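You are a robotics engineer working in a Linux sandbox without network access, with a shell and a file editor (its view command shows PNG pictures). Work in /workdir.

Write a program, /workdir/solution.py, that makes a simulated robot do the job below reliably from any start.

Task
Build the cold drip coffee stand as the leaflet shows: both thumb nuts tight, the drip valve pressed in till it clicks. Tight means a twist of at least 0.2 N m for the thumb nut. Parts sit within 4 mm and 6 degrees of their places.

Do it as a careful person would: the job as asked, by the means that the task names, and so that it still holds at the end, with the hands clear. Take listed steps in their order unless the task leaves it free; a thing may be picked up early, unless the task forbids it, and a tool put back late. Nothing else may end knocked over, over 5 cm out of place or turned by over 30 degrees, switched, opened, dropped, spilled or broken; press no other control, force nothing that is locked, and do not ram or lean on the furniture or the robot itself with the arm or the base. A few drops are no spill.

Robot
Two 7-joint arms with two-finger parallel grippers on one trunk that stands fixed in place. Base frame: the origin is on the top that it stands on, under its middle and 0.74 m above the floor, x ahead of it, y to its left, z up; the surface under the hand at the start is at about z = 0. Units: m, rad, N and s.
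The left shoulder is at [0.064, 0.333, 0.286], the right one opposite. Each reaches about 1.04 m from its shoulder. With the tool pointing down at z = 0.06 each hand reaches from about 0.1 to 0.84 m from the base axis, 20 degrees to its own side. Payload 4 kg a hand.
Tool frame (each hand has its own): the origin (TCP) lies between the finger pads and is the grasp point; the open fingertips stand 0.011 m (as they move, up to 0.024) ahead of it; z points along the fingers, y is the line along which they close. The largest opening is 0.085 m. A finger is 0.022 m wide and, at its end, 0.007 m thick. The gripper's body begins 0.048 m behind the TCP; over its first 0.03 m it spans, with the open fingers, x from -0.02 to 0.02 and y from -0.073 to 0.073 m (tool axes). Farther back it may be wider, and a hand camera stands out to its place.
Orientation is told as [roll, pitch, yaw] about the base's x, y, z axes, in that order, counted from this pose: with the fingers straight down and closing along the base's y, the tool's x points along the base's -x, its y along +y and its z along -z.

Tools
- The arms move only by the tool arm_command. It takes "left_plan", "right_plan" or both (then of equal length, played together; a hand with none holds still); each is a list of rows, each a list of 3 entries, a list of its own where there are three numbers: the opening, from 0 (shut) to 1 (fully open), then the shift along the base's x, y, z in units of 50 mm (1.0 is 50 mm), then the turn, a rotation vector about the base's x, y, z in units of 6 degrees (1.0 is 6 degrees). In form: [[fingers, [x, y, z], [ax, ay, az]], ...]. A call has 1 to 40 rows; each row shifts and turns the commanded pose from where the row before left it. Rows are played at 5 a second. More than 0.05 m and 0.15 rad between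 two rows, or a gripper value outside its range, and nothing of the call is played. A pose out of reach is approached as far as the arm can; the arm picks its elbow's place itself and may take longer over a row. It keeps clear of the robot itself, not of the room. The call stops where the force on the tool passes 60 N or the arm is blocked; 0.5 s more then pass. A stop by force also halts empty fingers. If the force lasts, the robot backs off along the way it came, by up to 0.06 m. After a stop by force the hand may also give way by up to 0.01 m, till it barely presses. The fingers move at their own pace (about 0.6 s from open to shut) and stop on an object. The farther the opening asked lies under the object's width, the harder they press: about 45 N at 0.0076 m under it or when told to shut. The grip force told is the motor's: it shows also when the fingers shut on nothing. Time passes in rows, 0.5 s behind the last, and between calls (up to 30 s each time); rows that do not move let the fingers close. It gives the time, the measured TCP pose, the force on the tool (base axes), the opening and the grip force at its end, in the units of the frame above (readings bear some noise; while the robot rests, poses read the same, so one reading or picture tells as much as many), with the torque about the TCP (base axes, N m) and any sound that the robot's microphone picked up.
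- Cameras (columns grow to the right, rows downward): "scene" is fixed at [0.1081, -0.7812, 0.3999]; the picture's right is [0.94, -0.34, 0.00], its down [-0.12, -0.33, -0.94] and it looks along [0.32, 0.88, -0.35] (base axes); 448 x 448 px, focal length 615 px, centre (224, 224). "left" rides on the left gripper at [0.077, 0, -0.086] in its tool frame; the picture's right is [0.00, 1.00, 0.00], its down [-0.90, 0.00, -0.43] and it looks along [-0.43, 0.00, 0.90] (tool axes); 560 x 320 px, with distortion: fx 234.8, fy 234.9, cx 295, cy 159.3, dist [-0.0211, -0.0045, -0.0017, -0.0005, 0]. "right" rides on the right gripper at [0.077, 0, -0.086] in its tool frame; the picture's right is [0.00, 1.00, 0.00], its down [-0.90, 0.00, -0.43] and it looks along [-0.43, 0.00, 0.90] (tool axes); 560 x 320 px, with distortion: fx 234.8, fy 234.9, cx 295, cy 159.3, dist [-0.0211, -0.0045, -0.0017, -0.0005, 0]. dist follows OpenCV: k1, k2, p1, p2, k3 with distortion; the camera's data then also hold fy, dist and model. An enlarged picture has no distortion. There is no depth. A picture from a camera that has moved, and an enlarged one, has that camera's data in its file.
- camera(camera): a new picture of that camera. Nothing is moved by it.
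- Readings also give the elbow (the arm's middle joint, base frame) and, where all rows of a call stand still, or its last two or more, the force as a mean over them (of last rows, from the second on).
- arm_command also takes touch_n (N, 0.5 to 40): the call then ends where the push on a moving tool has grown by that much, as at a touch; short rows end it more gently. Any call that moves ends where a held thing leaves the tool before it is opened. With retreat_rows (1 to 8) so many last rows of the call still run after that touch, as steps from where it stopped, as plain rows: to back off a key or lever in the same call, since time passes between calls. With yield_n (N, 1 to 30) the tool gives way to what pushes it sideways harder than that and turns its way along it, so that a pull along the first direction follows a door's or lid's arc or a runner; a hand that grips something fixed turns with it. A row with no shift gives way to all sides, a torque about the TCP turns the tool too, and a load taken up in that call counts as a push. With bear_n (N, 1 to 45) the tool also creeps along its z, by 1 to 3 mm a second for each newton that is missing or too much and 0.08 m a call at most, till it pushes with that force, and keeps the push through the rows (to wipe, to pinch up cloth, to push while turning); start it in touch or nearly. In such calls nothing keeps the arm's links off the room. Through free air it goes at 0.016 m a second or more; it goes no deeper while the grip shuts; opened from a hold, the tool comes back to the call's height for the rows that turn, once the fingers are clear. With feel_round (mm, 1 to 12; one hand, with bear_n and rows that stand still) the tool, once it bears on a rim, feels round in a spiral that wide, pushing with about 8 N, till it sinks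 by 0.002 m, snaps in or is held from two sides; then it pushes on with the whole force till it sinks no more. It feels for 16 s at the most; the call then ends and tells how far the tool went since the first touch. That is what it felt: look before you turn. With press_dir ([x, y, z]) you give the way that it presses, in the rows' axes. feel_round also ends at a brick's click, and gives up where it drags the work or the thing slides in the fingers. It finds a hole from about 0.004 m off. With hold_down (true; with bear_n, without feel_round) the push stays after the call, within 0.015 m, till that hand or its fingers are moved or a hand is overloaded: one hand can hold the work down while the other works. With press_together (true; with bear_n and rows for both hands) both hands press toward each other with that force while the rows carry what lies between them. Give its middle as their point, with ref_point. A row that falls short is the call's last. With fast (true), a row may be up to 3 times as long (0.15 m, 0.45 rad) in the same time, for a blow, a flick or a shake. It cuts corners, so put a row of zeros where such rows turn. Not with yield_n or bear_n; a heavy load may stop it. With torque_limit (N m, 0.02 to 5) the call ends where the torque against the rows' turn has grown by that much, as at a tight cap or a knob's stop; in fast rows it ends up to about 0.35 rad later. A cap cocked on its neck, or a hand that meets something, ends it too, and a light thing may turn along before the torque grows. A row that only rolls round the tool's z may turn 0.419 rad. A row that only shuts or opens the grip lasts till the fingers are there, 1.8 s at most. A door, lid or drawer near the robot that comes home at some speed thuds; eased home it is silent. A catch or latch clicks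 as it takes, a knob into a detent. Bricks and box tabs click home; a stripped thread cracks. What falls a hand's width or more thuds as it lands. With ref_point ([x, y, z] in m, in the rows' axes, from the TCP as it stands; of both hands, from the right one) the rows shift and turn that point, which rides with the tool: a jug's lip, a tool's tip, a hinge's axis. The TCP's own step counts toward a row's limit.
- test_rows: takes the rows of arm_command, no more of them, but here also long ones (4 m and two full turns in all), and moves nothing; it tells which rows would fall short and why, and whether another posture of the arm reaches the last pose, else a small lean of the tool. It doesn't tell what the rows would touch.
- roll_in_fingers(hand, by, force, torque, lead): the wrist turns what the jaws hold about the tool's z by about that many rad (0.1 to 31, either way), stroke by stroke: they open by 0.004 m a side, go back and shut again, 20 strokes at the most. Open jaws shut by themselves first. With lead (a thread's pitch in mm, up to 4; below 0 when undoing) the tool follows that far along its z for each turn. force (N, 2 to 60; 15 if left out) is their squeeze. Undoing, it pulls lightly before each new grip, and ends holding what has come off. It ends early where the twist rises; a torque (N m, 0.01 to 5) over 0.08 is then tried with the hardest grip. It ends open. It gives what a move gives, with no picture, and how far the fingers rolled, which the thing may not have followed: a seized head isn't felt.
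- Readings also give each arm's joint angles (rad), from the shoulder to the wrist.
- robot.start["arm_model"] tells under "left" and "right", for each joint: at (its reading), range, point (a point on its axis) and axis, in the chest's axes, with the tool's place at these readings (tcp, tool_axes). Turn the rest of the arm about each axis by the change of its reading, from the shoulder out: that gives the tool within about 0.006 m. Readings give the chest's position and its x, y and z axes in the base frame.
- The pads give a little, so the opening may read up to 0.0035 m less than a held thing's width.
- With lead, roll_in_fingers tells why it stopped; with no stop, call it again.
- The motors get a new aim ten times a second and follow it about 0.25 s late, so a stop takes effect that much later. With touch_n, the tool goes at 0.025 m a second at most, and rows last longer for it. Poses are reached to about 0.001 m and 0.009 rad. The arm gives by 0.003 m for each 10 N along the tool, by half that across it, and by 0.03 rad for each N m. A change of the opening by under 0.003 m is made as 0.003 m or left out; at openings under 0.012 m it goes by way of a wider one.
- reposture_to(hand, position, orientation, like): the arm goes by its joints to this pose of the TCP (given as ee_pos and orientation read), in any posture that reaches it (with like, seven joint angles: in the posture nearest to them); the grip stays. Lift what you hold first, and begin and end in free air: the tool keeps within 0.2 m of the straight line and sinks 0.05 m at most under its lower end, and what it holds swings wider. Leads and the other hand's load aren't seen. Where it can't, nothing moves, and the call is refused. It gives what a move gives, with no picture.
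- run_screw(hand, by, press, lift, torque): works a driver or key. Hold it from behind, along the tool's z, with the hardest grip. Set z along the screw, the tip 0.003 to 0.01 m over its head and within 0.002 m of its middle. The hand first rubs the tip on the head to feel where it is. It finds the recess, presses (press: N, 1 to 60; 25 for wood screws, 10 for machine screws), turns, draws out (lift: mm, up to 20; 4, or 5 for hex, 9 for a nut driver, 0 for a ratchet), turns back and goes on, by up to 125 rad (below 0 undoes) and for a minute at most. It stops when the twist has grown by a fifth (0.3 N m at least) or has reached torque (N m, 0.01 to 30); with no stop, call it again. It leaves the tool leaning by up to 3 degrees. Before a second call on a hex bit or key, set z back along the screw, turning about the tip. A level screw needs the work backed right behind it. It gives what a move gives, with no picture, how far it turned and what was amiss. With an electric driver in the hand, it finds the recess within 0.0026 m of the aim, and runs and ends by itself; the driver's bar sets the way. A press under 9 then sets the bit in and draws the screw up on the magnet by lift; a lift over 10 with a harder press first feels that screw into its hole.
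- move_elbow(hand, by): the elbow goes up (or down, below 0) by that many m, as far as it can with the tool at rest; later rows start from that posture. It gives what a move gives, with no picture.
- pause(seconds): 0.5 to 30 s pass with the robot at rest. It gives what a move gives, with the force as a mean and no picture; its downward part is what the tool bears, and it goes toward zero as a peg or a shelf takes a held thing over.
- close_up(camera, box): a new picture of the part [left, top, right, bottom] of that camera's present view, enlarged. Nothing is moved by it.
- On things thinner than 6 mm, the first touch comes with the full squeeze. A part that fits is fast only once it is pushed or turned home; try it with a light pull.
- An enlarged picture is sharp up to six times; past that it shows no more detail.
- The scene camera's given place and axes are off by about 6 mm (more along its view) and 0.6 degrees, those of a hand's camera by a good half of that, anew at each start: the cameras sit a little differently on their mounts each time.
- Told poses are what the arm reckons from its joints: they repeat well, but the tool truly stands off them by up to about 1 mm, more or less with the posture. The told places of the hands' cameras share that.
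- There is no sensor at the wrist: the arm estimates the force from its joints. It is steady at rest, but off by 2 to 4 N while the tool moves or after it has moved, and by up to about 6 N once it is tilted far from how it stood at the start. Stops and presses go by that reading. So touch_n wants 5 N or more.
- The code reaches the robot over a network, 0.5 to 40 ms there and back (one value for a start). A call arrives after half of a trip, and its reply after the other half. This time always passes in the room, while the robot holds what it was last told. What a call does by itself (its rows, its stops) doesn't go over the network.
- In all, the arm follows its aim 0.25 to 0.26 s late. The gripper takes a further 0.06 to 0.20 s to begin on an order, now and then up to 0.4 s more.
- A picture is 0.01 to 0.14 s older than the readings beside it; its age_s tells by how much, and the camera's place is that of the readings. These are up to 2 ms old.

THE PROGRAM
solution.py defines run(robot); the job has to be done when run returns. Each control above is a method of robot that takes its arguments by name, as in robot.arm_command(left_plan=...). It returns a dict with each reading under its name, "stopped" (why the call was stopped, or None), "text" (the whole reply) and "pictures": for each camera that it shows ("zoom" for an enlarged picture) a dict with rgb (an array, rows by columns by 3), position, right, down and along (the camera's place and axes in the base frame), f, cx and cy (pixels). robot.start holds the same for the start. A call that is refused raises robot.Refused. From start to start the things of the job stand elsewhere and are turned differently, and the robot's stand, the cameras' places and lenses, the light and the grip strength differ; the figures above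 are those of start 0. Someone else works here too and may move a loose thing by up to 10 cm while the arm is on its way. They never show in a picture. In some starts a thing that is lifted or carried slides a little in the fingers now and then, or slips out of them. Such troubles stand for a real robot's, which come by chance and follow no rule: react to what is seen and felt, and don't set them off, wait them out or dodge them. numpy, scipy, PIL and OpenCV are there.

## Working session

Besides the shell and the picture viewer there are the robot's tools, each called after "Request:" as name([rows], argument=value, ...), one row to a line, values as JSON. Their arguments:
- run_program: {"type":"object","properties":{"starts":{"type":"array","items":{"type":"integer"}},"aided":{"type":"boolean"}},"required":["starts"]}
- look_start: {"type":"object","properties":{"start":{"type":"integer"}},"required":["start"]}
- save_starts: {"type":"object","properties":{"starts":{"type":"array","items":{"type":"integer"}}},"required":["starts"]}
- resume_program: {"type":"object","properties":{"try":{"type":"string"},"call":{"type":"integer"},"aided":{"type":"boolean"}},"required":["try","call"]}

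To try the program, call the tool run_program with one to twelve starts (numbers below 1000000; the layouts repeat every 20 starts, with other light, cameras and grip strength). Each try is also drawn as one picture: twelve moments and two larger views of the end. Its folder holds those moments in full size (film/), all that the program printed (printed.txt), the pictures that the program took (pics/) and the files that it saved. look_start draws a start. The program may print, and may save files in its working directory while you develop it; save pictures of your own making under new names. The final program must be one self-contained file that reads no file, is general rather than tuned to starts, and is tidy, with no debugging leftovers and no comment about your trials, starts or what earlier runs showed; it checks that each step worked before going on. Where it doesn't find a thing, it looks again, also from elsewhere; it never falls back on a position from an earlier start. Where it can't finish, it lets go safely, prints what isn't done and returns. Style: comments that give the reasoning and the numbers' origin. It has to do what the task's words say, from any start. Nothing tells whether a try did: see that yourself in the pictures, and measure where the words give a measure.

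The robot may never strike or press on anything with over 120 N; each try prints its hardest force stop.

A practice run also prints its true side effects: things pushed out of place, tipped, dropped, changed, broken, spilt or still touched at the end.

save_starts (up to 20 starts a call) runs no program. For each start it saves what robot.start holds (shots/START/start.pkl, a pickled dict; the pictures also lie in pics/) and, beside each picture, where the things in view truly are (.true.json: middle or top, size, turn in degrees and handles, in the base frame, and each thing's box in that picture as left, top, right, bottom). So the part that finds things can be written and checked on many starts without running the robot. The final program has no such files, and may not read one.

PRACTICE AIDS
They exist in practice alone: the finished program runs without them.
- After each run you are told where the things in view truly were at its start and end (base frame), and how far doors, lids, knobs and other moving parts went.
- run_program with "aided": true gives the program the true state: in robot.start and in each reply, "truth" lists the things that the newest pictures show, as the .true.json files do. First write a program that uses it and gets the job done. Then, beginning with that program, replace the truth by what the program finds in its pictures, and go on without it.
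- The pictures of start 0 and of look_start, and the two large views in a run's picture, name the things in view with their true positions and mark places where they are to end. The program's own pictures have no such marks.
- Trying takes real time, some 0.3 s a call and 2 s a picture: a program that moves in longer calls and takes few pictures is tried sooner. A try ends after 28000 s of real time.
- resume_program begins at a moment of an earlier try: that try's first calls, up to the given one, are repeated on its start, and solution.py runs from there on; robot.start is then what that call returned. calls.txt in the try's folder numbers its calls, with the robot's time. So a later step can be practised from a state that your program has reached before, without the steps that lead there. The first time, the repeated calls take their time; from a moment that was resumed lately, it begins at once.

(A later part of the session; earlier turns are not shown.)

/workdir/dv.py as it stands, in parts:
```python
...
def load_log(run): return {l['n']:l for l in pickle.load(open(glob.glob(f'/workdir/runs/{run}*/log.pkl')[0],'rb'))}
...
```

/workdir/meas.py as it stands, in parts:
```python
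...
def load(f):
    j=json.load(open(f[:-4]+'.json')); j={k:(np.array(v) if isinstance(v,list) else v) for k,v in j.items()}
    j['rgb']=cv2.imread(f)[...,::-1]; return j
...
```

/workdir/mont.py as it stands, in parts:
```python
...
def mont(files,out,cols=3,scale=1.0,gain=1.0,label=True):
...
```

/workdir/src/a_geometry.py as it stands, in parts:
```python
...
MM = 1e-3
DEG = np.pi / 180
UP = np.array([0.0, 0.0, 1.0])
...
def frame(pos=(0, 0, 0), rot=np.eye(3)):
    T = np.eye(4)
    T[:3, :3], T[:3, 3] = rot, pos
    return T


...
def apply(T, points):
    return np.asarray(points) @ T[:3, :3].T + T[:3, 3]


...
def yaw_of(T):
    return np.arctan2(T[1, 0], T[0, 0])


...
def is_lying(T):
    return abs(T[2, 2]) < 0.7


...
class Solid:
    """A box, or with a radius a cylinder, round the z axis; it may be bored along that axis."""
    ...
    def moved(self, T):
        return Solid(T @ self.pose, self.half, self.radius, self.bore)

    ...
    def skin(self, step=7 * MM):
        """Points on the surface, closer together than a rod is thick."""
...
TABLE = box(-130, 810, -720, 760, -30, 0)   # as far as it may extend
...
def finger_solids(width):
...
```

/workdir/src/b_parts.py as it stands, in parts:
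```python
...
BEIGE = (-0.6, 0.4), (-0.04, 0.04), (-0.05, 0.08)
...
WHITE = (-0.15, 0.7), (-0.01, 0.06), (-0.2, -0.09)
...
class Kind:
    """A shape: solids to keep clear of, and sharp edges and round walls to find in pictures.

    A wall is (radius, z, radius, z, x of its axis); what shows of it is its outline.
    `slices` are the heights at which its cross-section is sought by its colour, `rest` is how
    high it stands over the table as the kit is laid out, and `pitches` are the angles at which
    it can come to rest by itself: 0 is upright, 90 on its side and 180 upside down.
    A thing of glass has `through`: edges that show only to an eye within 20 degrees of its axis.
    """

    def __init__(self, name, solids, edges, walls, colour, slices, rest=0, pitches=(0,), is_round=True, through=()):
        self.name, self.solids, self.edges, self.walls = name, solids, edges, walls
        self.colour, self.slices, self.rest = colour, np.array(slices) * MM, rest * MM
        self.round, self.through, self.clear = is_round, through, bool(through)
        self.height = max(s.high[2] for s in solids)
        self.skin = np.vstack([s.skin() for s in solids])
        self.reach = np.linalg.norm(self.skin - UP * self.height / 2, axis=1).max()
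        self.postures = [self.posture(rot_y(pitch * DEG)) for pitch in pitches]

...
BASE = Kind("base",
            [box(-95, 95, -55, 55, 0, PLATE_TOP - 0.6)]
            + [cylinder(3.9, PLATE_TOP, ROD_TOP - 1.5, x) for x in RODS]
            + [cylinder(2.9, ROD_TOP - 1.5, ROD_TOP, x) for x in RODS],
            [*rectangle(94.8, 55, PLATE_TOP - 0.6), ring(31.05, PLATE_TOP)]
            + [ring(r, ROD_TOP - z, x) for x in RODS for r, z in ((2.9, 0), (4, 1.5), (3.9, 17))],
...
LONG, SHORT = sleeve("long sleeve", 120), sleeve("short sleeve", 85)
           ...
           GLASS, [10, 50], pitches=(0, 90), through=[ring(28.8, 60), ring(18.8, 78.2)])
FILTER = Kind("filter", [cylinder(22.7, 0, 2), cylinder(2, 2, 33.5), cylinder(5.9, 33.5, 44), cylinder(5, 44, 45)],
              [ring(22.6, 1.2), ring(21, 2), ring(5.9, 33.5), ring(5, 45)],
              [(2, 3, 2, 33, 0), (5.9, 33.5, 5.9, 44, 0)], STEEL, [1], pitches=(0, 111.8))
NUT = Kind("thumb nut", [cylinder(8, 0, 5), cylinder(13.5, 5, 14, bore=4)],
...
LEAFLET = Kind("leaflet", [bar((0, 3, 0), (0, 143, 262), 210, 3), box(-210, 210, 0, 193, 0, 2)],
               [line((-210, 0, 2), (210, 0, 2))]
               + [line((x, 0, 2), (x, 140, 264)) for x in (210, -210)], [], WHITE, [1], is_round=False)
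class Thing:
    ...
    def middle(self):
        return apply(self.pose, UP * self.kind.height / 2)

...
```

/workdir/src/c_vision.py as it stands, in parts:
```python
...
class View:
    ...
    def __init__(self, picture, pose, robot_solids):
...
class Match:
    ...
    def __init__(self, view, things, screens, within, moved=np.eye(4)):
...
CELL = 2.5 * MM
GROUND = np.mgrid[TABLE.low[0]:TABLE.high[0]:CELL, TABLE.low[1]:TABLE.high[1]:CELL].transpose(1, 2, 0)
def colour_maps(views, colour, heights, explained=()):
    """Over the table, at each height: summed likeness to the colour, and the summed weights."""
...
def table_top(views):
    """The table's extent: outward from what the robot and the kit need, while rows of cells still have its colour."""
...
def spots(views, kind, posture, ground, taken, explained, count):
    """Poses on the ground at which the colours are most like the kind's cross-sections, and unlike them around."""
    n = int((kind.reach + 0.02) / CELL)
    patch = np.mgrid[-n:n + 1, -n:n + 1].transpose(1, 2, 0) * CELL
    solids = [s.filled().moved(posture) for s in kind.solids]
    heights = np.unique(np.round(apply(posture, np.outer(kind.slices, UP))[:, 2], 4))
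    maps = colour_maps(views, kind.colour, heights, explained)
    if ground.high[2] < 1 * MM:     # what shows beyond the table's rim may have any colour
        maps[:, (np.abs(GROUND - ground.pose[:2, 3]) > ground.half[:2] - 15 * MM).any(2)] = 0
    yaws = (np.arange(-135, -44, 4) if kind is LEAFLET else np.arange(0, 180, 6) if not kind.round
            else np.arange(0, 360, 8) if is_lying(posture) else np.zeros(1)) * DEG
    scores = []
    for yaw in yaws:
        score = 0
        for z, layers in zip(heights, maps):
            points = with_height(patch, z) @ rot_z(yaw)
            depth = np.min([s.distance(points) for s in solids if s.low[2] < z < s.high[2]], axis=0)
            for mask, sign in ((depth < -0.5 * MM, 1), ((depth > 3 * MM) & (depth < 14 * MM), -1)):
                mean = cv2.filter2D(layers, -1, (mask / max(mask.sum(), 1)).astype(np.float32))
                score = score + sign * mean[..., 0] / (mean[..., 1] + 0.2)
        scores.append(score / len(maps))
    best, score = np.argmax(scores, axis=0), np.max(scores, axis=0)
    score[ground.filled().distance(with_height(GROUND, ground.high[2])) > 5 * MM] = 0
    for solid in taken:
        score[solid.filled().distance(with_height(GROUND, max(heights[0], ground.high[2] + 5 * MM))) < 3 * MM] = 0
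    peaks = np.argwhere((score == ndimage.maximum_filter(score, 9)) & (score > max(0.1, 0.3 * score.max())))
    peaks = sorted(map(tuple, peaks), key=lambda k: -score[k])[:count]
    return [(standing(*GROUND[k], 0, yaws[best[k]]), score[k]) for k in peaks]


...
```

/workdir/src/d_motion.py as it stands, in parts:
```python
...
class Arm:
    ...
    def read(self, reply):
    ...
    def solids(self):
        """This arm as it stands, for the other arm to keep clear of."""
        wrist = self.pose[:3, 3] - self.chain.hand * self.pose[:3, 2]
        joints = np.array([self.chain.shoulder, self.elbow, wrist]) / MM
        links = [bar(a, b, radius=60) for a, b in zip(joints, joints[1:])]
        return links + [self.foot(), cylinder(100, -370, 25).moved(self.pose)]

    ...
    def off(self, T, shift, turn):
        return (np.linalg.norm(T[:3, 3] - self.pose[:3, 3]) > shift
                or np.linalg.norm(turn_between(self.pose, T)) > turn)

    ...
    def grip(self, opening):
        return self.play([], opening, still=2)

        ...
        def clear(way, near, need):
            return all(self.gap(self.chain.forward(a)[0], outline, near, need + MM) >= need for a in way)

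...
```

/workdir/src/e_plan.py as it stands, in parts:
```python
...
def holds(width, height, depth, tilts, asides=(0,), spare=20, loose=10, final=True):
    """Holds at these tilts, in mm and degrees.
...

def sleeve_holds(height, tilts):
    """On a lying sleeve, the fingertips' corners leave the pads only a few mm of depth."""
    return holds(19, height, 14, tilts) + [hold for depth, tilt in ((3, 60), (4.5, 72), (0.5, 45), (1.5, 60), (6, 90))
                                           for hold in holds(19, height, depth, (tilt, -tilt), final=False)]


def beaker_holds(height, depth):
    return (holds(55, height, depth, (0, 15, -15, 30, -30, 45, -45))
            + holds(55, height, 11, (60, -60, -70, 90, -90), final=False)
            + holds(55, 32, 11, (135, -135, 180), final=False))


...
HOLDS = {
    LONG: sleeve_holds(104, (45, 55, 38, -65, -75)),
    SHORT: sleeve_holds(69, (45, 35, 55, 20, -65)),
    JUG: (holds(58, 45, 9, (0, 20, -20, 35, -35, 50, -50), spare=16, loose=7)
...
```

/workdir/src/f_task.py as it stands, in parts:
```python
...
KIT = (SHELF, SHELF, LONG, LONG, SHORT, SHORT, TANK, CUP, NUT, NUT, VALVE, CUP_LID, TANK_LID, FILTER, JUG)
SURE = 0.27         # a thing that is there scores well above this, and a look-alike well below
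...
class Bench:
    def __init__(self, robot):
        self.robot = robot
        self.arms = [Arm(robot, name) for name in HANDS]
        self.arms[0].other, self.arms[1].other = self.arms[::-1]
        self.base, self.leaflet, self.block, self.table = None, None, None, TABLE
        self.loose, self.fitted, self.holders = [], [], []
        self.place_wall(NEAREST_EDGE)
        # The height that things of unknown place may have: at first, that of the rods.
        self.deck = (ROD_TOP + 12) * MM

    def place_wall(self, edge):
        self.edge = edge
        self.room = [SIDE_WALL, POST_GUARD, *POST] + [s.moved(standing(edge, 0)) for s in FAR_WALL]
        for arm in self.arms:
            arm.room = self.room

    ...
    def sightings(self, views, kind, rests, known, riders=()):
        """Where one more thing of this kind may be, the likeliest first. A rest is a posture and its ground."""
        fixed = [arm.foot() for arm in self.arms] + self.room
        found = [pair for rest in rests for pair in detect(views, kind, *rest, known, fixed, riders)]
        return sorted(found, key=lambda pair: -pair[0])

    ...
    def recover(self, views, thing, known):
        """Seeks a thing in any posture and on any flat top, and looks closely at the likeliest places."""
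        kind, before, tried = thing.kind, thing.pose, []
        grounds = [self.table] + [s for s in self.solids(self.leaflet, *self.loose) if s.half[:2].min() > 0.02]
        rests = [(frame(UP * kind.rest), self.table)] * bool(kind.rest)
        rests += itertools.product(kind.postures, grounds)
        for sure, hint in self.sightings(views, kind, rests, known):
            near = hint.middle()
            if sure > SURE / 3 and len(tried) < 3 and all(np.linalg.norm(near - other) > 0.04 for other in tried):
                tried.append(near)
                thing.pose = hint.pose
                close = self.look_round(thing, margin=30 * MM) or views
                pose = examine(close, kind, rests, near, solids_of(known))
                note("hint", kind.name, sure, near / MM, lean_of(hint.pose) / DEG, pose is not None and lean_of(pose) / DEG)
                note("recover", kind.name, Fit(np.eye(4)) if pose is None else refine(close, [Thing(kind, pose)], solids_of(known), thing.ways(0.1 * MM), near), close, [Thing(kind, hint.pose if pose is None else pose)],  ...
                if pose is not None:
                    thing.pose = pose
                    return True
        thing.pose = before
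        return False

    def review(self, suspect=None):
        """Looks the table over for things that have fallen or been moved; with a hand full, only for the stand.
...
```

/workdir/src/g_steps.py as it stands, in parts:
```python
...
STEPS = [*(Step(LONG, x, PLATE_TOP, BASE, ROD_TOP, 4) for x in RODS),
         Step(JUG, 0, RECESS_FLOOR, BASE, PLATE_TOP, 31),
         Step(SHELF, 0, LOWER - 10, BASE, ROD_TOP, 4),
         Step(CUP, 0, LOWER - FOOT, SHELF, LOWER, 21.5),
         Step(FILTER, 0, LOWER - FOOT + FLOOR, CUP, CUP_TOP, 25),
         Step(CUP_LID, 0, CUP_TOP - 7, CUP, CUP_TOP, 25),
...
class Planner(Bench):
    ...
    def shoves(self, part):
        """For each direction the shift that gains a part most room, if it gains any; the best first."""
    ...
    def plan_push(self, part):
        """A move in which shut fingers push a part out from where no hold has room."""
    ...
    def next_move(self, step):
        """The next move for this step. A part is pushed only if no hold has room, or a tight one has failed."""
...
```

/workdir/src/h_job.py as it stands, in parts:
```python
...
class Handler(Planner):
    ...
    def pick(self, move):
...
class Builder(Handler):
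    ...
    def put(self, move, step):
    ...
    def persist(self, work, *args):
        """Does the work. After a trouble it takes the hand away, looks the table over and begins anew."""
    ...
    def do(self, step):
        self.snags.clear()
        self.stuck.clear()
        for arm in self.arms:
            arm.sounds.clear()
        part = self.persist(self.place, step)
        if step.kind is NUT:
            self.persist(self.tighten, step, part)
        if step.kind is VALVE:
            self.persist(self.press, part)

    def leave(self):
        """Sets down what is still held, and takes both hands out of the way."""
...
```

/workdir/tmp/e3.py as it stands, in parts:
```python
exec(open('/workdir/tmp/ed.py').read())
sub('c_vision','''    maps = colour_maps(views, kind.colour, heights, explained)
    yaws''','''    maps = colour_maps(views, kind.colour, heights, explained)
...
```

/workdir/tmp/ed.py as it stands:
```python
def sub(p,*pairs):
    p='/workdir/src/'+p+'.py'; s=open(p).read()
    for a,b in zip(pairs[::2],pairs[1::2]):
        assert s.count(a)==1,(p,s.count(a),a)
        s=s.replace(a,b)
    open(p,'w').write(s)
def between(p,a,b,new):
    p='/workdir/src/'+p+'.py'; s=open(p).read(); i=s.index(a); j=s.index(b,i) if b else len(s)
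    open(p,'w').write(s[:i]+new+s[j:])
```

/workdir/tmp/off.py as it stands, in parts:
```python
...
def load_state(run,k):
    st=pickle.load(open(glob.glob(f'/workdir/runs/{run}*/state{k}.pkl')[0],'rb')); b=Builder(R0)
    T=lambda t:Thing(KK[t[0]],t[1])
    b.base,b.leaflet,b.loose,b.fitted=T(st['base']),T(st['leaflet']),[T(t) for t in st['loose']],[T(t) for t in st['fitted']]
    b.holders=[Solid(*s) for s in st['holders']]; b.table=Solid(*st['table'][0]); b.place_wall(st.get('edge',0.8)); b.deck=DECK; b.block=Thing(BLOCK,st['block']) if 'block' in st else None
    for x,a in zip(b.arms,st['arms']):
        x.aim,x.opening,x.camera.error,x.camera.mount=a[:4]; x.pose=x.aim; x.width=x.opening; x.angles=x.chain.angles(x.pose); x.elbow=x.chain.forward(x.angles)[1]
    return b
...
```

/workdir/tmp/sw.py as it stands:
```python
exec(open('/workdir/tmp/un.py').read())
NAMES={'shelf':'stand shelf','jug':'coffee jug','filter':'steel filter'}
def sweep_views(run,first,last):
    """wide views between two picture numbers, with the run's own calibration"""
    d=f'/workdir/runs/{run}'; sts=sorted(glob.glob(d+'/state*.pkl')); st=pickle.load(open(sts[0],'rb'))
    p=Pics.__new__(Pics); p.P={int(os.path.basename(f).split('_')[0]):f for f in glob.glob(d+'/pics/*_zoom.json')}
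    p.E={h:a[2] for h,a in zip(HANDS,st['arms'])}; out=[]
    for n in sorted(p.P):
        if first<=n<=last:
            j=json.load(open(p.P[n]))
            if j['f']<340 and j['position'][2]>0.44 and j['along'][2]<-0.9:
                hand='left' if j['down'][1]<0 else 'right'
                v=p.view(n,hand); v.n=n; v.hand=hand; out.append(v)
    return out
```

```bash
cd /workdir && cat > tmp/e4.py <<'EOF'
exec(open('/workdir/tmp/ed.py').read())
sub('b_parts','''    `slices` are the heights at which its cross-section is sought by its colour, `rest` is how
    high it stands over the table as the kit is laid out, and `pitches` are the angles at which
    it can come to rest by itself: 0 is upright, 90 on its side and 180 upside down.
''','''    `slices` are the heights at which its cross-section is sought by its colour (`lying`, if given,
    when it is on its side), `rest` is how high it stands over the table as the kit is laid out,
    and `pitches` are the angles at which it can come to rest by itself: 0 is upright, 180 upside down.
''','''    def __init__(self, name, solids, edges, walls, colour, slices, rest=0, pitches=(0,), is_round=True, through=()):
        self.name, self.solids, self.edges, self.walls = name, solids, edges, walls
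        self.colour, self.slices, self.rest = colour, np.array(slices) * MM, rest * MM
''','''    def __init__(self, name, solids, edges, walls, colour, slices, lying=None, rest=0, pitches=(0,),
                 is_round=True, through=()):
        self.name, self.solids, self.edges, self.walls = name, solids, edges, walls
        self.slices, self.lying = np.array(slices) * MM, np.array(lying or slices) * MM
        self.colour, self.rest = colour, rest * MM
''','''FILTER = Kind(''','''# On its side, the filter's disc mirrors the table, and only its knob has the colour of steel.
FILTER = Kind(''','STEEL, [1], pitches=(0, 111.8))','STEEL, [1], lying=[39], pitches=(0, 111.8))')
sub('c_vision','''    heights = np.unique(np.round(apply(posture, np.outer(kind.slices, UP))[:, 2], 4))
''','''    slices = np.outer(kind.lying if is_lying(posture) else kind.slices, UP)
    heights = np.unique(np.round(apply(posture, slices)[:, 2], 4))
''')
sub('f_task','''        self.loose, self.fitted, self.holders = [], [], []
''','''        self.loose, self.fitted, self.holders = [], [], []
        self.blanks = []        # places that were looked at closely, and in vain
''','''        """Seeks a thing in any posture and on any flat top, and looks closely at the likeliest places."""
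        kind, before, tried = thing.kind, thing.pose, []
''','''        """Seeks a thing in any posture and on any flat top, and looks closely at the three likeliest places."""
        def times(hint, places):
            return sum(np.linalg.norm(hint.middle() - place) < 0.04 for place in places)

        kind, before, tried = thing.kind, thing.pose, []
''','''        for sure, hint in self.sightings(views, kind, rests, known):
            near = hint.middle()
            if sure > SURE / 3 and len(tried) < 3 and all(np.linalg.norm(near - other) > 0.04 for other in tried):
''','''        for sure, hint in sorted(self.sightings(views, kind, rests, known),
                                 key=lambda pair: -pair[0] / (1 + times(pair[1], self.blanks))):
            near = hint.middle()
            if sure > SURE / 3 and len(tried) < 3 and not times(hint, tried):
''','''        thing.pose = before
        return False
''','''        thing.pose = before
        self.blanks += tried
        return False
''')
sub('h_job','''        self.stuck.clear()
''','''        self.stuck.clear()
        self.blanks.clear()
''')
EOF
python3 tmp/e4.py; grep -nE "DROP|RIM|found|trouble|STEP|SLID|== state|lower" runs/038_start9/notes.txt | cut -c1-170 | head -30; cat tmp/t_wedge.py
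```

```text
77:RIM grounds cup 0.75 0.53 left
83:  lower 97.07 False [  0.39   0.13 -98.18] [2.4 0.  1.6]
93:  SLID grounds cup 5.41
97:  lower 92.75 False [  0.69   0.24 -92.27] [ 2.2 -0.2 -0.3]
98:  lower 16.25 True [ 0.39  0.04 -3.52] [ 1.5 -0.6  0.7]
99:  lower 12.25 True [0.49 0.34 0.  ] [ 0.6 -0.1  0.5]
139:  found grounds cup [749.0, 531.0, 34.0] 0 true [([749.0, 531.0, 34.0], 0)]
140:== state 0 at call 117
141:[117] STEP long sleeve True left 45.00 1.00
149:  lower 47.73 False [  0.05   0.25 -48.22] [-0.2  0.5 -1.7]
167:  lower 10.07 False [  0.63   0.06 -10.15] [ 0.3  1.9 -3. ]
168:  lower 231.87 False [  -0.37   -1.24 -230.28] [ 1.2 -1.1 -1.1]
169:  lower 11.65 True [-0.67 -1.14 -4.22] [ 0.9  0.4 -1.2]
170:  lower 5.85 True [-0.67 -1.14  0.  ] [ 1.   0.3 -1.3]
179:== state 1 at call 158
180:[158] STEP long sleeve True left 45.00 1.00
189:  lower 48.13 False [ -0.07  -0.41 -48.12] [-0.1  2.  -3.3]
193:DROP long sleeve from [530.0, 226.0, 301.0]
203:[183] trouble the long sleeve does not show in its place
248:  found long sleeve [494.0, 257.0, 10.0] 90 true [([493.0, 256.0, 9.0], 90)]
249:[215] STEP long sleeve False left -90.00 0.43
255:  lower 141.60 False [  -0.26    0.04 -143.1 ] [3.  0.2 0.4]
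295:  found long sleeve [500.0, 192.0, 10.0] 90 true [([501.0, 192.0, 9.0], 90)]
296:[255] STEP long sleeve False left -90.00 1.00
308:  lower 142.50 False [  -0.7    -0.23 -142.1 ] [3.  1.7 0.3]
351:  found shelf [434.0, 319.0, 17.0] 0 true [([433.0, 318.0, 17.0], 0)]
358:  found long sleeve [503.0, 192.0, 10.0] 90 true [([502.0, 192.0, 9.0], 90)]
359:[309] trouble no hand finds room to fit the long sleeve
394:[333] trouble no hand finds room to fit the long sleeve
432:[359] trouble no hand finds room to fit the long sleeve
exec(open('/workdir/tmp/t_plan.py').read().split("if __name__")[0])
def wedge(seed):
    rng=np.random.default_rng(seed); b=bench(20+seed%20)
    k=rng.choice([0,1,2,3,4,5,6,7,8,9,10,12,13,14,0,7,14]); step=STEPS[k]
    for st in STEPS[:k]:
        t=[t for t in b.loose if t.kind is st.kind][0]; t.pose=b.goal(st); b.loose.remove(t); b.fitted.append(t)
    K=step.kind; part=[t for t in b.loose if t.kind is K][0]
    for t in [t for t in b.loose if t.kind is K][1:]: b.loose.remove(t)
    P=K.postures[0] if K in (VALVE,SHELF) else K.postures[1] if K in (LONG,SHORT) or rng.random()<0.7 else K.postures[rng.integers(len(K.postures))]
    fixed=b.solids(part)+b.room+[a.foot() for a in b.arms]
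    def gap(T): return min(gap_between(apply(T,K.skin),[s.filled() for s in fixed]),gap_between(np.vstack([s.skin(3*MM) for s in fixed if s.size<0.14 and np.linalg.norm(s.pose[:2,3]-T[:2,3])<0.25]+[[9,9,9]]),[s.moved(T) for s in K.solids]))
    while True:
        x,y,a=rng.uniform(0.15,0.55),rng.uniform(-0.35,0.4),rng.uniform(0,6.3); T=lambda x,y,a:standing(x,y,0,a)@P
        if gap(T(x,y,a))<0.012: continue
        d=np.array([-np.sin(a),np.cos(a)])
        for _ in range(40):
            g=gap(T(x,y,a))
            if g<1.5*MM: break
            x,y=np.array([x,y])+d*(g-1*MM)
        if g<1.5*MM and 0.1<x<0.65 and abs(y)<0.6: break
    for _ in range(150*int(rng.random()<0.7)):
        e=d*rng.uniform(0,1.5*MM)+rng.normal(0,0.3*MM,2); da=rng.normal(0,0.03)
        if gap(T(x+e[0],y+e[1],a+da))>0.7*MM: x,y,a=x+e[0],y+e[1],a+da
    part.pose=T(x,y,a); sk=part.skin()
    names=[(gap_between(sk,t.solids(),0.1),t.kind.name) for t in b.things() if t is not part]+[(gap_between(sk,b.holders[i],0.1),n) for i,n in ((slice(0,5),'board'),(slice(5,8),'rack'))]+[(gap_between(sk,b.room+[a.foot() for a in b.arms],0.1),'robot/room')]
    return b,step,part,f'{seed} {K.name} {lean_of(P)/DEG:.0f} at {part.middle()[:2].round(2)} by {min(names)[1]}:'
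if __name__=='__main__':
  for seed in eval(sys.argv[1]):
    b,step,part,txt=wedge(seed); t0=time.time()
    for _ in range(7):
        try: m=b.next_move(step)
        except Trouble: txt+=' !!NONE'; break
        if not m.hold.width: sh=(m.put.pose-m.pick.pose)[:3,3]; txt+=f' PUSH{np.linalg.norm(sh)/MM:.0f}({m.merit:.2f})'
        else: txt+=f' {"" if m.part is part else m.part.kind.name+":"}{m.arm.name[0]}{np.arctan2(m.hold.grip[0,2],-m.hold.grip[2,2])/DEG:.0f}({m.pick.merit:.2f},{m.put.merit:.2f})'
        m.part.pose=m.goal
        if m.final or (is_upright(part.pose) and m.hold.width and m.part is part): break
    else: txt+=' !!LOOP'
    print(txt,f'{time.time()-t0:.0f}s',flush=True)
```

```bash
cd /workdir && cat > tmp/t_c9.py <<'EOF'
exec(open('/workdir/tmp/off.py').read())
def topview(b,extra=(),c=(0.5,0.2),k=2500,size=700):
    im=np.full((size,size,3),255,np.uint8)
    px=lambda p:np.c_[size/2-(p[:,1]-c[1])*k,size/2-(p[:,0]-c[0])*k].astype(np.int32)
    for s,col in [(s,(150,150,150)) for s in b.solids()]+list(extra):
        cv2.polylines(im,[cv2.convexHull(px(Solid(s.pose,s.half,s.radius).skin()))],True,col,1)
    return im
if __name__=='__main__':
  b=load_state('038_start9',1); sl=[t for t in b.loose if t.kind is LONG][0]
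  L=[e for e in load_log('038_start9').values() if e['tag']=='recover' and e['things'][0][0]=='long sleeve']
  poses=[e['moved']@e['things'][0][1] for e in L[::2]]; ex=[]
  for P,col in zip(poses,((255,0,0),(0,150,0),(0,0,255))): ex+=[(s,col) for s in Thing(LONG,P).solids()]
  sl.pose=poses[0]
  print([(s/MM).round().tolist() for s in b.shoves(sl)[:12]])
  m=b.plan_push(sl); print(m.merit,(m.put.pose-m.pick.pose)[:3,3]/MM)
  ex+=[(s.moved(m.pick.pose),(255,0,255)) for s in finger_solids(0)]+[(s,(255,200,0)) for s in Thing(LONG,m.goal).solids()]
  cv2.imwrite('tmp/m.png',topview(b,ex,k=1600))
  sl.pose=poses[1]
  print([(s/MM).round().tolist() for s in b.shoves(sl)[:12]]); m=b.plan_push(sl); print(m and (m.merit,(m.put.pose-m.pick.pose)[:3,3]/MM))
EOF
python3 tmp/t_c9.py
```

```text
[[0.0, 245.0, 0.0], [12.0, -69.0, 0.0], [12.0, -43.0, 0.0], [10.0, -28.0, 0.0], [10.0, -17.0, 0.0], [11.0, -23.0, 0.0], [10.0, -11.0, 0.0], [9.0, -4.0, 0.0], [9.0, -3.0, 0.0], [9.0, -12.0, 0.0], [9.0, -5.0, 0.0], [9.0, 5.0, 0.0]]
0.42028747922994864 [ 12.155 -68.937   0.   ]
[[7.0, -7.0, 0.0]]
(1.0, array([ 7.071, -7.071,  0.   ]))
```

View /workdir/tmp/m.png

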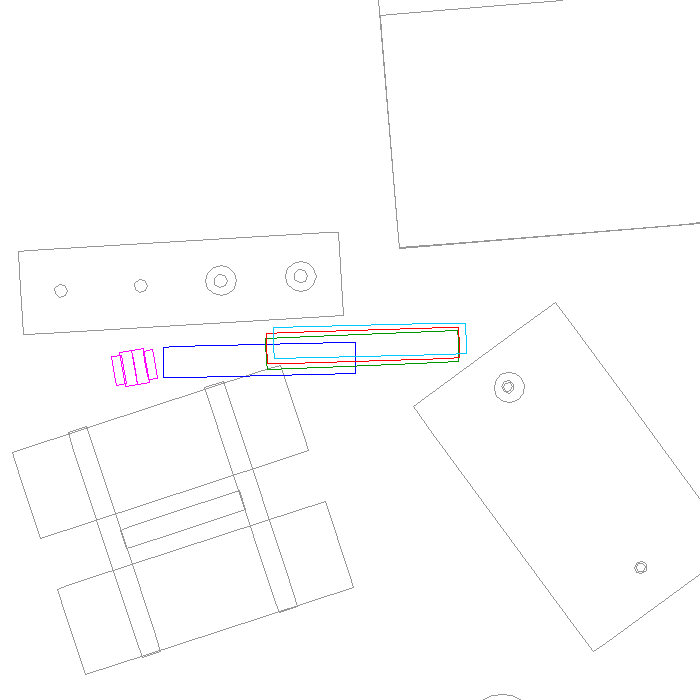

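```bash
cd /workdir && cat > tmp/e5.py <<'EOF'
exec(open('/workdir/tmp/ed.py').read())
between('e_plan','def sleeve_holds(','def beaker_holds','''def sleeve_holds(length, tilts):
    """Near the top or, on a lying sleeve, also halfway. There the fingertips' corners leave the pads little depth."""
    lying = [(length - 16, depth, tilt) for depth, tilt in ((3, 60), (4.5, 72), (0.5, 45), (1.5, 60), (6, 90))]
    lying += [(length / 2, 3, 60), (length / 2, 6, 90)]
    return holds(19, length - 16, 14, tilts) + [hold for height, depth, tilt in lying
                                                for hold in holds(19, height, depth, (tilt, -tilt), final=False)]


''')
sub('e_plan','sleeve_holds(104,','sleeve_holds(120,','sleeve_holds(69,','sleeve_holds(85,')
EOF
python3 tmp/e5.py; cat > tmp/t_c9b.py <<'EOF'
exec(open('/workdir/tmp/off.py').read())
L=[e for e in load_log('038_start9').values() if e['tag']=='recover' and e['things'][0][0]=='long sleeve']
for P in [e['moved']@e['things'][0][1] for e in L[::2]]:
    b=load_state('038_start9',1); part=[t for t in b.loose if t.kind is LONG][0]; part.pose=P; txt=''; t0=time.time()
    for _ in range(5):
        try: m=b.next_move(STEPS[1])
        except Trouble: txt+=' !!NONE'; break
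        if not m.hold.width: sh=(m.put.pose-m.pick.pose)[:3,3]; txt+=f' PUSH{np.linalg.norm(sh)/MM:.0f}({m.merit:.2f})'
        else: txt+=f' {"" if m.part is part else m.part.kind.name+":"}{m.arm.name[0]}{np.arctan2(m.hold.grip[0,2],-m.hold.grip[2,2])/DEG:.0f}/{m.hold.grip[2,3]/MM:.0f}({m.pick.merit:.2f},{m.put.merit:.2f})'
        m.part.pose=m.goal
        if m.final: break
    print(txt,round(time.time()-t0),flush=True)
EOF
python3 tmp/t_c9b.py
```

```text
 PUSH70(0.42) l90/60(0.45,1.00) r45/121(0.69,1.00) r45/111(1.00,1.00) 33
 PUSH10(1.00) l-90/60(0.63,1.00) r45/121(0.69,1.00) r45/111(1.00,1.00) 9
 !!NONE 3
```

```bash
cd /workdir && cat > tmp/e5.py <<'EOF'
exec(open('/workdir/tmp/ed.py').read())
between('e_plan','def sleeve_holds(','def beaker_holds','''def sleeve_holds(length, tilts):
    """Near the top; a lying sleeve also elsewhere. On that the fingertips' corners leave the pads little depth."""
    found = holds(19, length - 16, 14, tilts)
    for depth, tilt in ((3, 60), (4.5, 72), (0.5, 45), (1.5, 60), (6, 90)):
        found += holds(19, length - 16, depth, (tilt, -tilt), final=False)
    for share in (0.5, 0.3, 0.7):
        found += holds(19, share * length, 6, (90, -90), spare=12, final=False)
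    return found


''')
EOF
python3 tmp/e5.py; python3 tmp/t_c9b.py; (python3 tmp/t_wedge.py "range(0,24)" > tmp/o1.txt 2>&1 & python3 tmp/t_wedge.py "range(24,48)" > tmp/o2.txt 2>&1 & ) ; sleep 420; cat tmp/o1.txt tmp/o2.txt | cut -c1-170
```

```text
 PUSH70(0.42) l90/84(0.60,1.00) r45/121(0.69,1.00) r45/111(1.00,1.00) 13
 l90/84(0.45,1.00) r45/121(0.69,1.00) r45/111(1.00,1.00) 25
 l-90/36(0.61,1.00) r45/121(0.69,1.00) r45/111(1.00,1.00) 4
0 long sleeve 90 at [ 0.25 -0.29] by tank lid: l90(1.00,1.00) r72(1.00,1.00) 4s
1 short sleeve 90 at [ 0.55 -0.17] by valve's block: r90(1.00,1.00) l60(1.00,1.00) 4s
2 long sleeve 90 at [0.3  0.24] by rack: shelf:r0(1.00,1.00) l60(0.94,1.00) 2s
3 drip valve 86 at [0.12 0.33] by robot/room: l-50(0.32,1.00) 1s
4 tank lid 90 at [0.54 0.11] by board: r42(0.37,1.00) 0s
5 water tank 180 at [0.45 0.2 ] by board: l-135(1.00,0.55) r45(1.00,1.00) 34s
6 short sleeve 90 at [0.21 0.24] by shelf: r-90(1.00,1.00) l60(1.00,1.00) 3s
7 drip valve 86 at [0.4  0.25] by base: l50(1.00,1.00) 1s
8 tank lid 0 at [ 0.02 -0.23] by robot/room: l15(1.00,1.00) 1s
9 short sleeve 90 at [0.32 0.11] by base: r60(1.00,1.00) 1s
10 drip valve 86 at [0.53 0.14] by leaflet: l86(0.13,1.00) r65(1.00,1.00) 16s
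11 jug 90 at [ 0.41 -0.19] by water tank: water tank:r0(1.00,1.00) r-62(0.61,0.94) 3s
12 thumb nut 0 at [ 0.12 -0.3 ] by robot/room: l40(0.81,1.00) 8s
13 short sleeve 90 at [ 0.55 -0.17] by leaflet: PUSH125(0.39) r60(1.00,1.00) 13s
14 jug 90 at [0.46 0.08] by filter: l-62(0.72,1.00) 3s
15 short sleeve 90 at [ 0.49 -0.26] by tank lid: tank lid:r0(1.00,1.00) r72(0.28,0.75) 4s
16 shelf 0 at [ 0.42 -0.32] by valve's block: r0(1.00,1.00) 0s
17 tank lid 90 at [ 0.25 -0.05] by base: l42(0.83,1.00) 2s
18 short sleeve 90 at [ 0.5  -0.28] by tank lid: r72(1.00,1.00) 1s
19 thumb nut 90 at [0.44 0.22] by base: PUSH85(0.39) r40(0.64,1.00) 6s
20 short sleeve 90 at [ 0.31 -0.28] by tank lid: l90(0.22,1.00) l60(1.00,1.00) 22s
21 filter 112 at [ 0.52 -0.36] by cup lid: cup lid:r0(1.00,1.00) r-70(1.00,1.00) 3s
22 drip valve 86 at [ 0.35 -0.36] by valve's block: r50(0.92,1.00) 0s
23 long sleeve 90 at [ 0.31 -0.06] by base: l60(1.00,1.00) 0s
24 cup lid 90 at [ 0.39 -0.33] by tank lid: r-42(1.00,1.00) 1s
25 short sleeve 90 at [ 0.15 -0.19] by water tank: l72(1.00,0.88) 1s
26 long sleeve 90 at [ 0.17 -0.1 ] by grounds cup: l90(1.00,0.79) r60(0.95,1.00) 3s
27 long sleeve 90 at [ 0.26 -0.27] by tank lid: r-60(1.00,1.00) 1s
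28 water tank 180 at [ 0.36 -0.05] by base: l135(1.00,1.00) l60(1.00,1.00) 7s
29 short sleeve 90 at [ 0.12 -0.32] by robot/room: PUSH245(0.31) l-72(1.00,1.00) 8s
30 long sleeve 90 at [ 0.37 -0.35] by grounds cup: r90(0.79,1.00) r60(1.00,1.00) 3s
31 shelf 0 at [ 0.38 -0.19] by water tank: l0(1.00,1.00) 5s
32 long sleeve 90 at [ 0.46 -0.06] by valve's block: r-90(1.00,1.00) r72(1.00,1.00) 5s
33 long sleeve 90 at [ 0.38 -0.39] by tank lid: r60(1.00,1.00) 0s
34 long sleeve 90 at [ 0.4  -0.35] by cup lid: r-45(0.49,1.00) 1s
35 long sleeve 90 at [0.18 0.05] by filter: r60(0.50,1.00) 2s
36 cup lid 90 at [ 0.59 -0.08] by leaflet: l42(0.90,1.00) 2s
37 jug 90 at [0.04 0.12] by base: r-90(1.00,1.00) l-50(1.00,1.00) 17s
38 grounds cup 90 at [ 0.16 -0.31] by cup lid: l-135(0.15,1.00) r60(1.00,0.90) 54s
39 drip valve 86 at [ 0.11 -0.34] by robot/room: r-50(0.25,1.00) 4s
40 shelf 0 at [ 0.14 -0.33] by robot/room: r35(0.55,1.00) 11s
41 water tank 180 at [0.24 0.31] by rack: l-135(1.00,1.00) r60(1.00,1.00) 4s
42 long sleeve 90 at [0.41 0.4 ] by board: l60(1.00,1.00) 0s
43 short sleeve 90 at [ 0.43 -0.17] by valve's block: PUSH110(0.84) r-72(0.54,1.00) 5s
44 water tank 90 at [0.44 0.2 ] by board: l-60(1.00,1.00) 3s
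45 short sleeve 90 at [0.36 0.36] by board: l90(0.28,1.00) l-60(1.00,1.00) 59s
46 short sleeve 90 at [ 0.27 -0.24] by water tank: l90(0.84,1.00) l60(1.00,1.00) 2s
47 long sleeve 90 at [ 0.52 -0.1 ] by water tank: r72(0.89,1.00) 1s
```

```bash
cd /workdir && cat > src/z_run.py <<'EOF'


def run(robot):
    builder, to_do = Builder(robot), list(STEPS)
    try:
        builder.persist(builder.survey)
        while to_do:
            builder.do(to_do[0])
            del to_do[0]
        print("The stand is built: both thumb nuts are tight and the drip valve has clicked in.")
    except (Trouble, robot.Refused) as trouble:
        print(f"Stopped, since {trouble}. Not done: {', '.join(step.kind.name for step in to_do)}.")
    finally:
        with contextlib.suppress(robot.Refused):
            builder.leave()
EOF
cat > tmp/t_surv.py <<'EOF'
exec(open('/workdir/tmp/sw.py').read())
for run in sys.argv[1:]:
    run=os.path.basename(run); t0=time.time()
    if not os.path.exists(f'/workdir/runs/{run}/state0.pkl'): continue
    st=pickle.load(open(f'/workdir/runs/{run}/state0.pkl','rb')); T=lambda t:Thing(KK[t[0]],t[1]); ref=[T(t) for t in [st['base'],st['leaflet']]+st['loose']]
    V=sweep_views(run,0,60)[:8]; b=Builder(R0); b.place_wall(st['edge']); b.table=table_top(V); found=[]; worst=[]
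    for kind in (BASE,LEAFLET,*KIT):
        S=b.sightings(V,kind,[(frame(UP*kind.rest),b.table)],found); s,t=S[0]; found.append(t)
        err=min(np.linalg.norm(r.middle()-t.middle()) for r in ref if r.kind is kind)/MM; worst.append((round(float(s),2),kind.name,round(err)))
    print(run,sorted(worst)[:2],'max err',max(worst,key=lambda w:w[2]),round(time.time()-t0),flush=True)
EOF
(timeout 570 python3 tmp/t_surv.py runs/034_* > tmp/o1.txt 2>&1 & timeout 570 python3 tmp/t_surv.py runs/033_* > tmp/o2.txt 2>&1; wait); cat tmp/o1.txt tmp/o2.txt
```

```text
034_start105 [(0.44, 'drip valve', 1), (0.45, 'jug', 2)] max err (0.45, 'jug', 2) 19
034_start125 [(0.22, 'leaflet', 39), (0.38, 'drip valve', 1)] max err (0.22, 'leaflet', 39) 20
034_start80 [(0.47, 'jug', 2), (0.48, 'water tank', 1)] max err (0.67, 'shelf', 2) 18
034_start81 [(0.42, 'jug', 1), (0.45, 'drip valve', 1)] max err (0.78, 'base', 2) 19
034_start82 [(0.43, 'drip valve', 1), (0.45, 'leaflet', 1)] max err (0.75, 'base', 2) 19
034_start83 [(0.42, 'jug', 2), (0.42, 'leaflet', 1)] max err (0.42, 'jug', 2) 19
034_start84 [(0.46, 'jug', 1), (0.47, 'water tank', 1)] max err (0.64, 'shelf', 2) 20
034_start86 [(0.44, 'drip valve', 1), (0.51, 'jug', 1)] max err (0.75, 'base', 2) 20
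034_start87 [(0.43, 'leaflet', 1), (0.44, 'jug', 1)] max err (0.72, 'base', 1) 19
034_start88 [(0.41, 'jug', 1), (0.43, 'drip valve', 1)] max err (0.75, 'base', 2) 21
034_start92 [(0.41, 'water tank', 1), (0.43, 'leaflet', 1)] max err (0.72, 'base', 1) 20
034_start96 [(0.46, 'jug', 1), (0.5, 'drip valve', 0)] max err (0.53, 'leaflet', 6) 19
033_start69 [(0.41, 'drip valve', 1), (0.44, 'jug', 1)] max err (0.75, 'base', 1) 19
033_start70 [(0.4, 'jug', 1), (0.43, 'drip valve', 1)] max err (0.67, 'long sleeve', 2) 18
033_start71 [(0.44, 'drip valve', 1), (0.45, 'leaflet', 1)] max err (0.72, 'base', 1) 18
033_start72 [(0.42, 'drip valve', 1), (0.42, 'water tank', 1)] max err (0.75, 'base', 2) 18
033_start73 [(0.38, 'jug', 1), (0.47, 'drip valve', 1)] max err (0.72, 'base', 1) 19
033_start74 [(0.45, 'drip valve', 1), (0.46, 'jug', 1)] max err (0.62, 'leaflet', 1) 18
033_start75 [(0.44, 'water tank', 1), (0.46, 'drip valve', 1)] max err (0.68, 'long sleeve', 2) 20
033_start76 [(0.44, 'jug', 1), (0.51, 'water tank', 1)] max err (0.55, 'leaflet', 5) 20
033_start78 [(0.48, 'jug', 1), (0.49, 'water tank', 1)] max err (0.68, 'long sleeve', 2) 20
033_start79 [(0.39, 'jug', 1), (0.41, 'water tank', 1)] max err (0.63, 'short sleeve', 2) 19
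033_start85 [(0.43, 'drip valve', 1), (0.47, 'leaflet', 2)] max err (0.47, 'leaflet', 2) 21
033_start97 [(0.42, 'drip valve', 1), (0.45, 'jug', 0)] max err (0.74, 'base', 1) 19
```

```bash
cd /workdir && grep -h "detect leaflet" runs/034_start125/notes.txt runs/034_start105/notes.txt runs/034_start96/notes.txt runs/033_start76/notes.txt runs/033_start85/notes.txt; cat > tmp/t_lf.py <<'EOF'
exec(open('/workdir/tmp/sw.py').read())
for run in ('034_start125','034_start105','034_start96','033_start85','033_start72','034_start92'):
    st=pickle.load(open(f'/workdir/runs/{run}/state0.pkl','rb')); T=lambda t:Thing(KK[t[0]],t[1]); base,leaf=T(st['base']),T(st['leaflet'])
    V=sweep_views(run,0,60)[:8]; b=Builder(R0); b.place_wall(st['edge'])
    for table in (TABLE,table_top(V)):
        sp=spots(V,LEAFLET,frame(),table,base.solids(),[],6)
        S=b.sightings(V,LEAFLET,[(frame(),table)],[base])
        print(run,table.high[0].round(3),[(((p[:2,3]-leaf.pose[:2,3])/MM).round().tolist(),round((yaw_of(p)-yaw_of(leaf.pose))/DEG),round(float(s),2)) for p,s in sp[:3]],[(round(float(s),2),round(np.linalg.norm(t.middle()-leaf.middle())/MM)) for s,t in S[:3]])
EOF
python3 tmp/t_lf.py
```

```text
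  detect leaflet [(np.float64(0.39), [468.0, -29.0, 132.0]), (np.float64(0.39), [468.0, -29.0, 132.0])]
  detect leaflet [(np.float64(0.58), [468.0, -29.0, 132.0]), (np.float64(0.28), [470.0, 7.0, 132.0])]
  detect leaflet [(np.float64(0.38), [601.0, -121.0, 132.0]), (np.float64(0.36), [597.0, -113.0, 132.0])]
  detect leaflet [(np.float64(0.39), [601.0, -121.0, 132.0]), (np.float64(0.35), [596.0, -108.0, 132.0])]
  detect leaflet [(np.float64(0.52), [468.0, -30.0, 132.0]), (np.float64(0.25), [470.0, 6.0, 132.0])]
034_start125 0.81 [([140.0, -16.0], 2, 0.33), ([235.0, 616.0], 6, 0.31), ([250.0, 626.0], -2, 0.31)] [(0.22, 39), (0.18, 111), (0.15, 159)]
034_start125 0.708 [([-8.0, 51.0], -6, 0.29), ([35.0, -21.0], 30, 0.27), ([17.0, 11.0], 26, 0.27)] [(0.22, 39), (0.14, 53), (0.13, 18)]
034_start105 0.81 [([-5.0, -1.0], -2, 0.5), ([240.0, 504.0], 6, 0.47), ([247.0, 452.0], 2, 0.47)] [(0.56, 1), (0.28, 37), (0.16, 38)]
034_start105 0.705 [([-5.0, -1.0], -2, 0.5), ([-0.0, 57.0], -2, 0.45), ([20.0, -28.0], 14, 0.41)] [(0.56, 1), (0.28, 37), (0.2, 24)]
034_start96 0.81 [([-6.0, 34.0], -3, 0.47), ([-6.0, 1.0], -3, 0.45), ([-6.0, -34.0], -3, 0.43)] [(0.52, 6), (0.51, 6), (0.43, 7)]
034_start96 0.808 [([-6.0, 34.0], -3, 0.49), ([-6.0, -1.0], -3, 0.47), ([-6.0, -34.0], -3, 0.46)] [(0.53, 6), (0.53, 6), (0.44, 7)]
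033_start85 0.81 [([-1.0, -3.0], 2, 0.35), ([-1.0, 62.0], -2, 0.32), ([-3.0, 45.0], -2, 0.32)] [(0.47, 2), (0.28, 108), (0.25, 15)]
033_start85 0.708 [([-1.0, -3.0], 2, 0.35), ([-1.0, 62.0], -2, 0.32), ([-3.0, 45.0], -2, 0.32)] [(0.47, 2), (0.25, 15), (0.24, 39)]
033_start72 0.81 [([-3.0, 8.0], -1, 0.39), ([7.0, -794.0], -1, 0.38), ([215.0, 458.0], -1, 0.36)] [(0.46, 1), (0.21, 57), (0.14, 923)]
033_start72 0.705 [([-0.0, 8.0], -1, 0.49), ([-0.0, 76.0], -1, 0.37), ([-0.0, -54.0], -1, 0.36)] [(0.54, 1), (0.27, 61), (0.24, 91)]
034_start92 0.81 [([215.0, 458.0], -1, 0.4), ([-13.0, -794.0], -1, 0.38), ([-55.0, -794.0], -1, 0.38)] [(0.18, 796), (0.16, 795), (0.11, 777)]
034_start92 0.708 [([2.0, 8.0], -1, 0.35), ([20.0, -4.0], 7, 0.3), ([2.0, 78.0], -1, 0.28)] [(0.43, 1), (0.35, 6), (0.22, 61)]
```

```bash
cd /workdir && cat > tmp/t_lf2.py <<'EOF'
exec(open('/workdir/tmp/sw.py').read())
ims=[]
for run in ('034_start125','034_start92','033_start85','034_start83'):
    st=pickle.load(open(f'/workdir/runs/{run}/state0.pkl','rb')); T=lambda t:Thing(KK[t[0]],t[1]); base,leaf=T(st['base']),T(st['leaflet'])
    V=sweep_views(run,0,60)[:8]; table=table_top(V)
    px=lambda p:np.c_[(p[:,1]-GROUND[0,0,1])/CELL,(p[:,0]-GROUND[0,0,0])/CELL].astype(np.int32)
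    for col,inv in ((WHITE,0),(BEIGE,1)):
        m=colour_maps(V,col,[0.001])[0]; g=m[...,0]/(m[...,1]+0.01); g=1-g if inv else g
        im=np.dstack([g*255]*3).astype(np.uint8).copy(); cv2.polylines(im,[cv2.convexHull(px(leaf.solids()[1].skin()))],True,(0,0,255),1); ims.append(im)
mont(ims,'tmp/m.png',2,0.9)
EOF
python3 tmp/t_lf2.py
```

```text
(no output)
```

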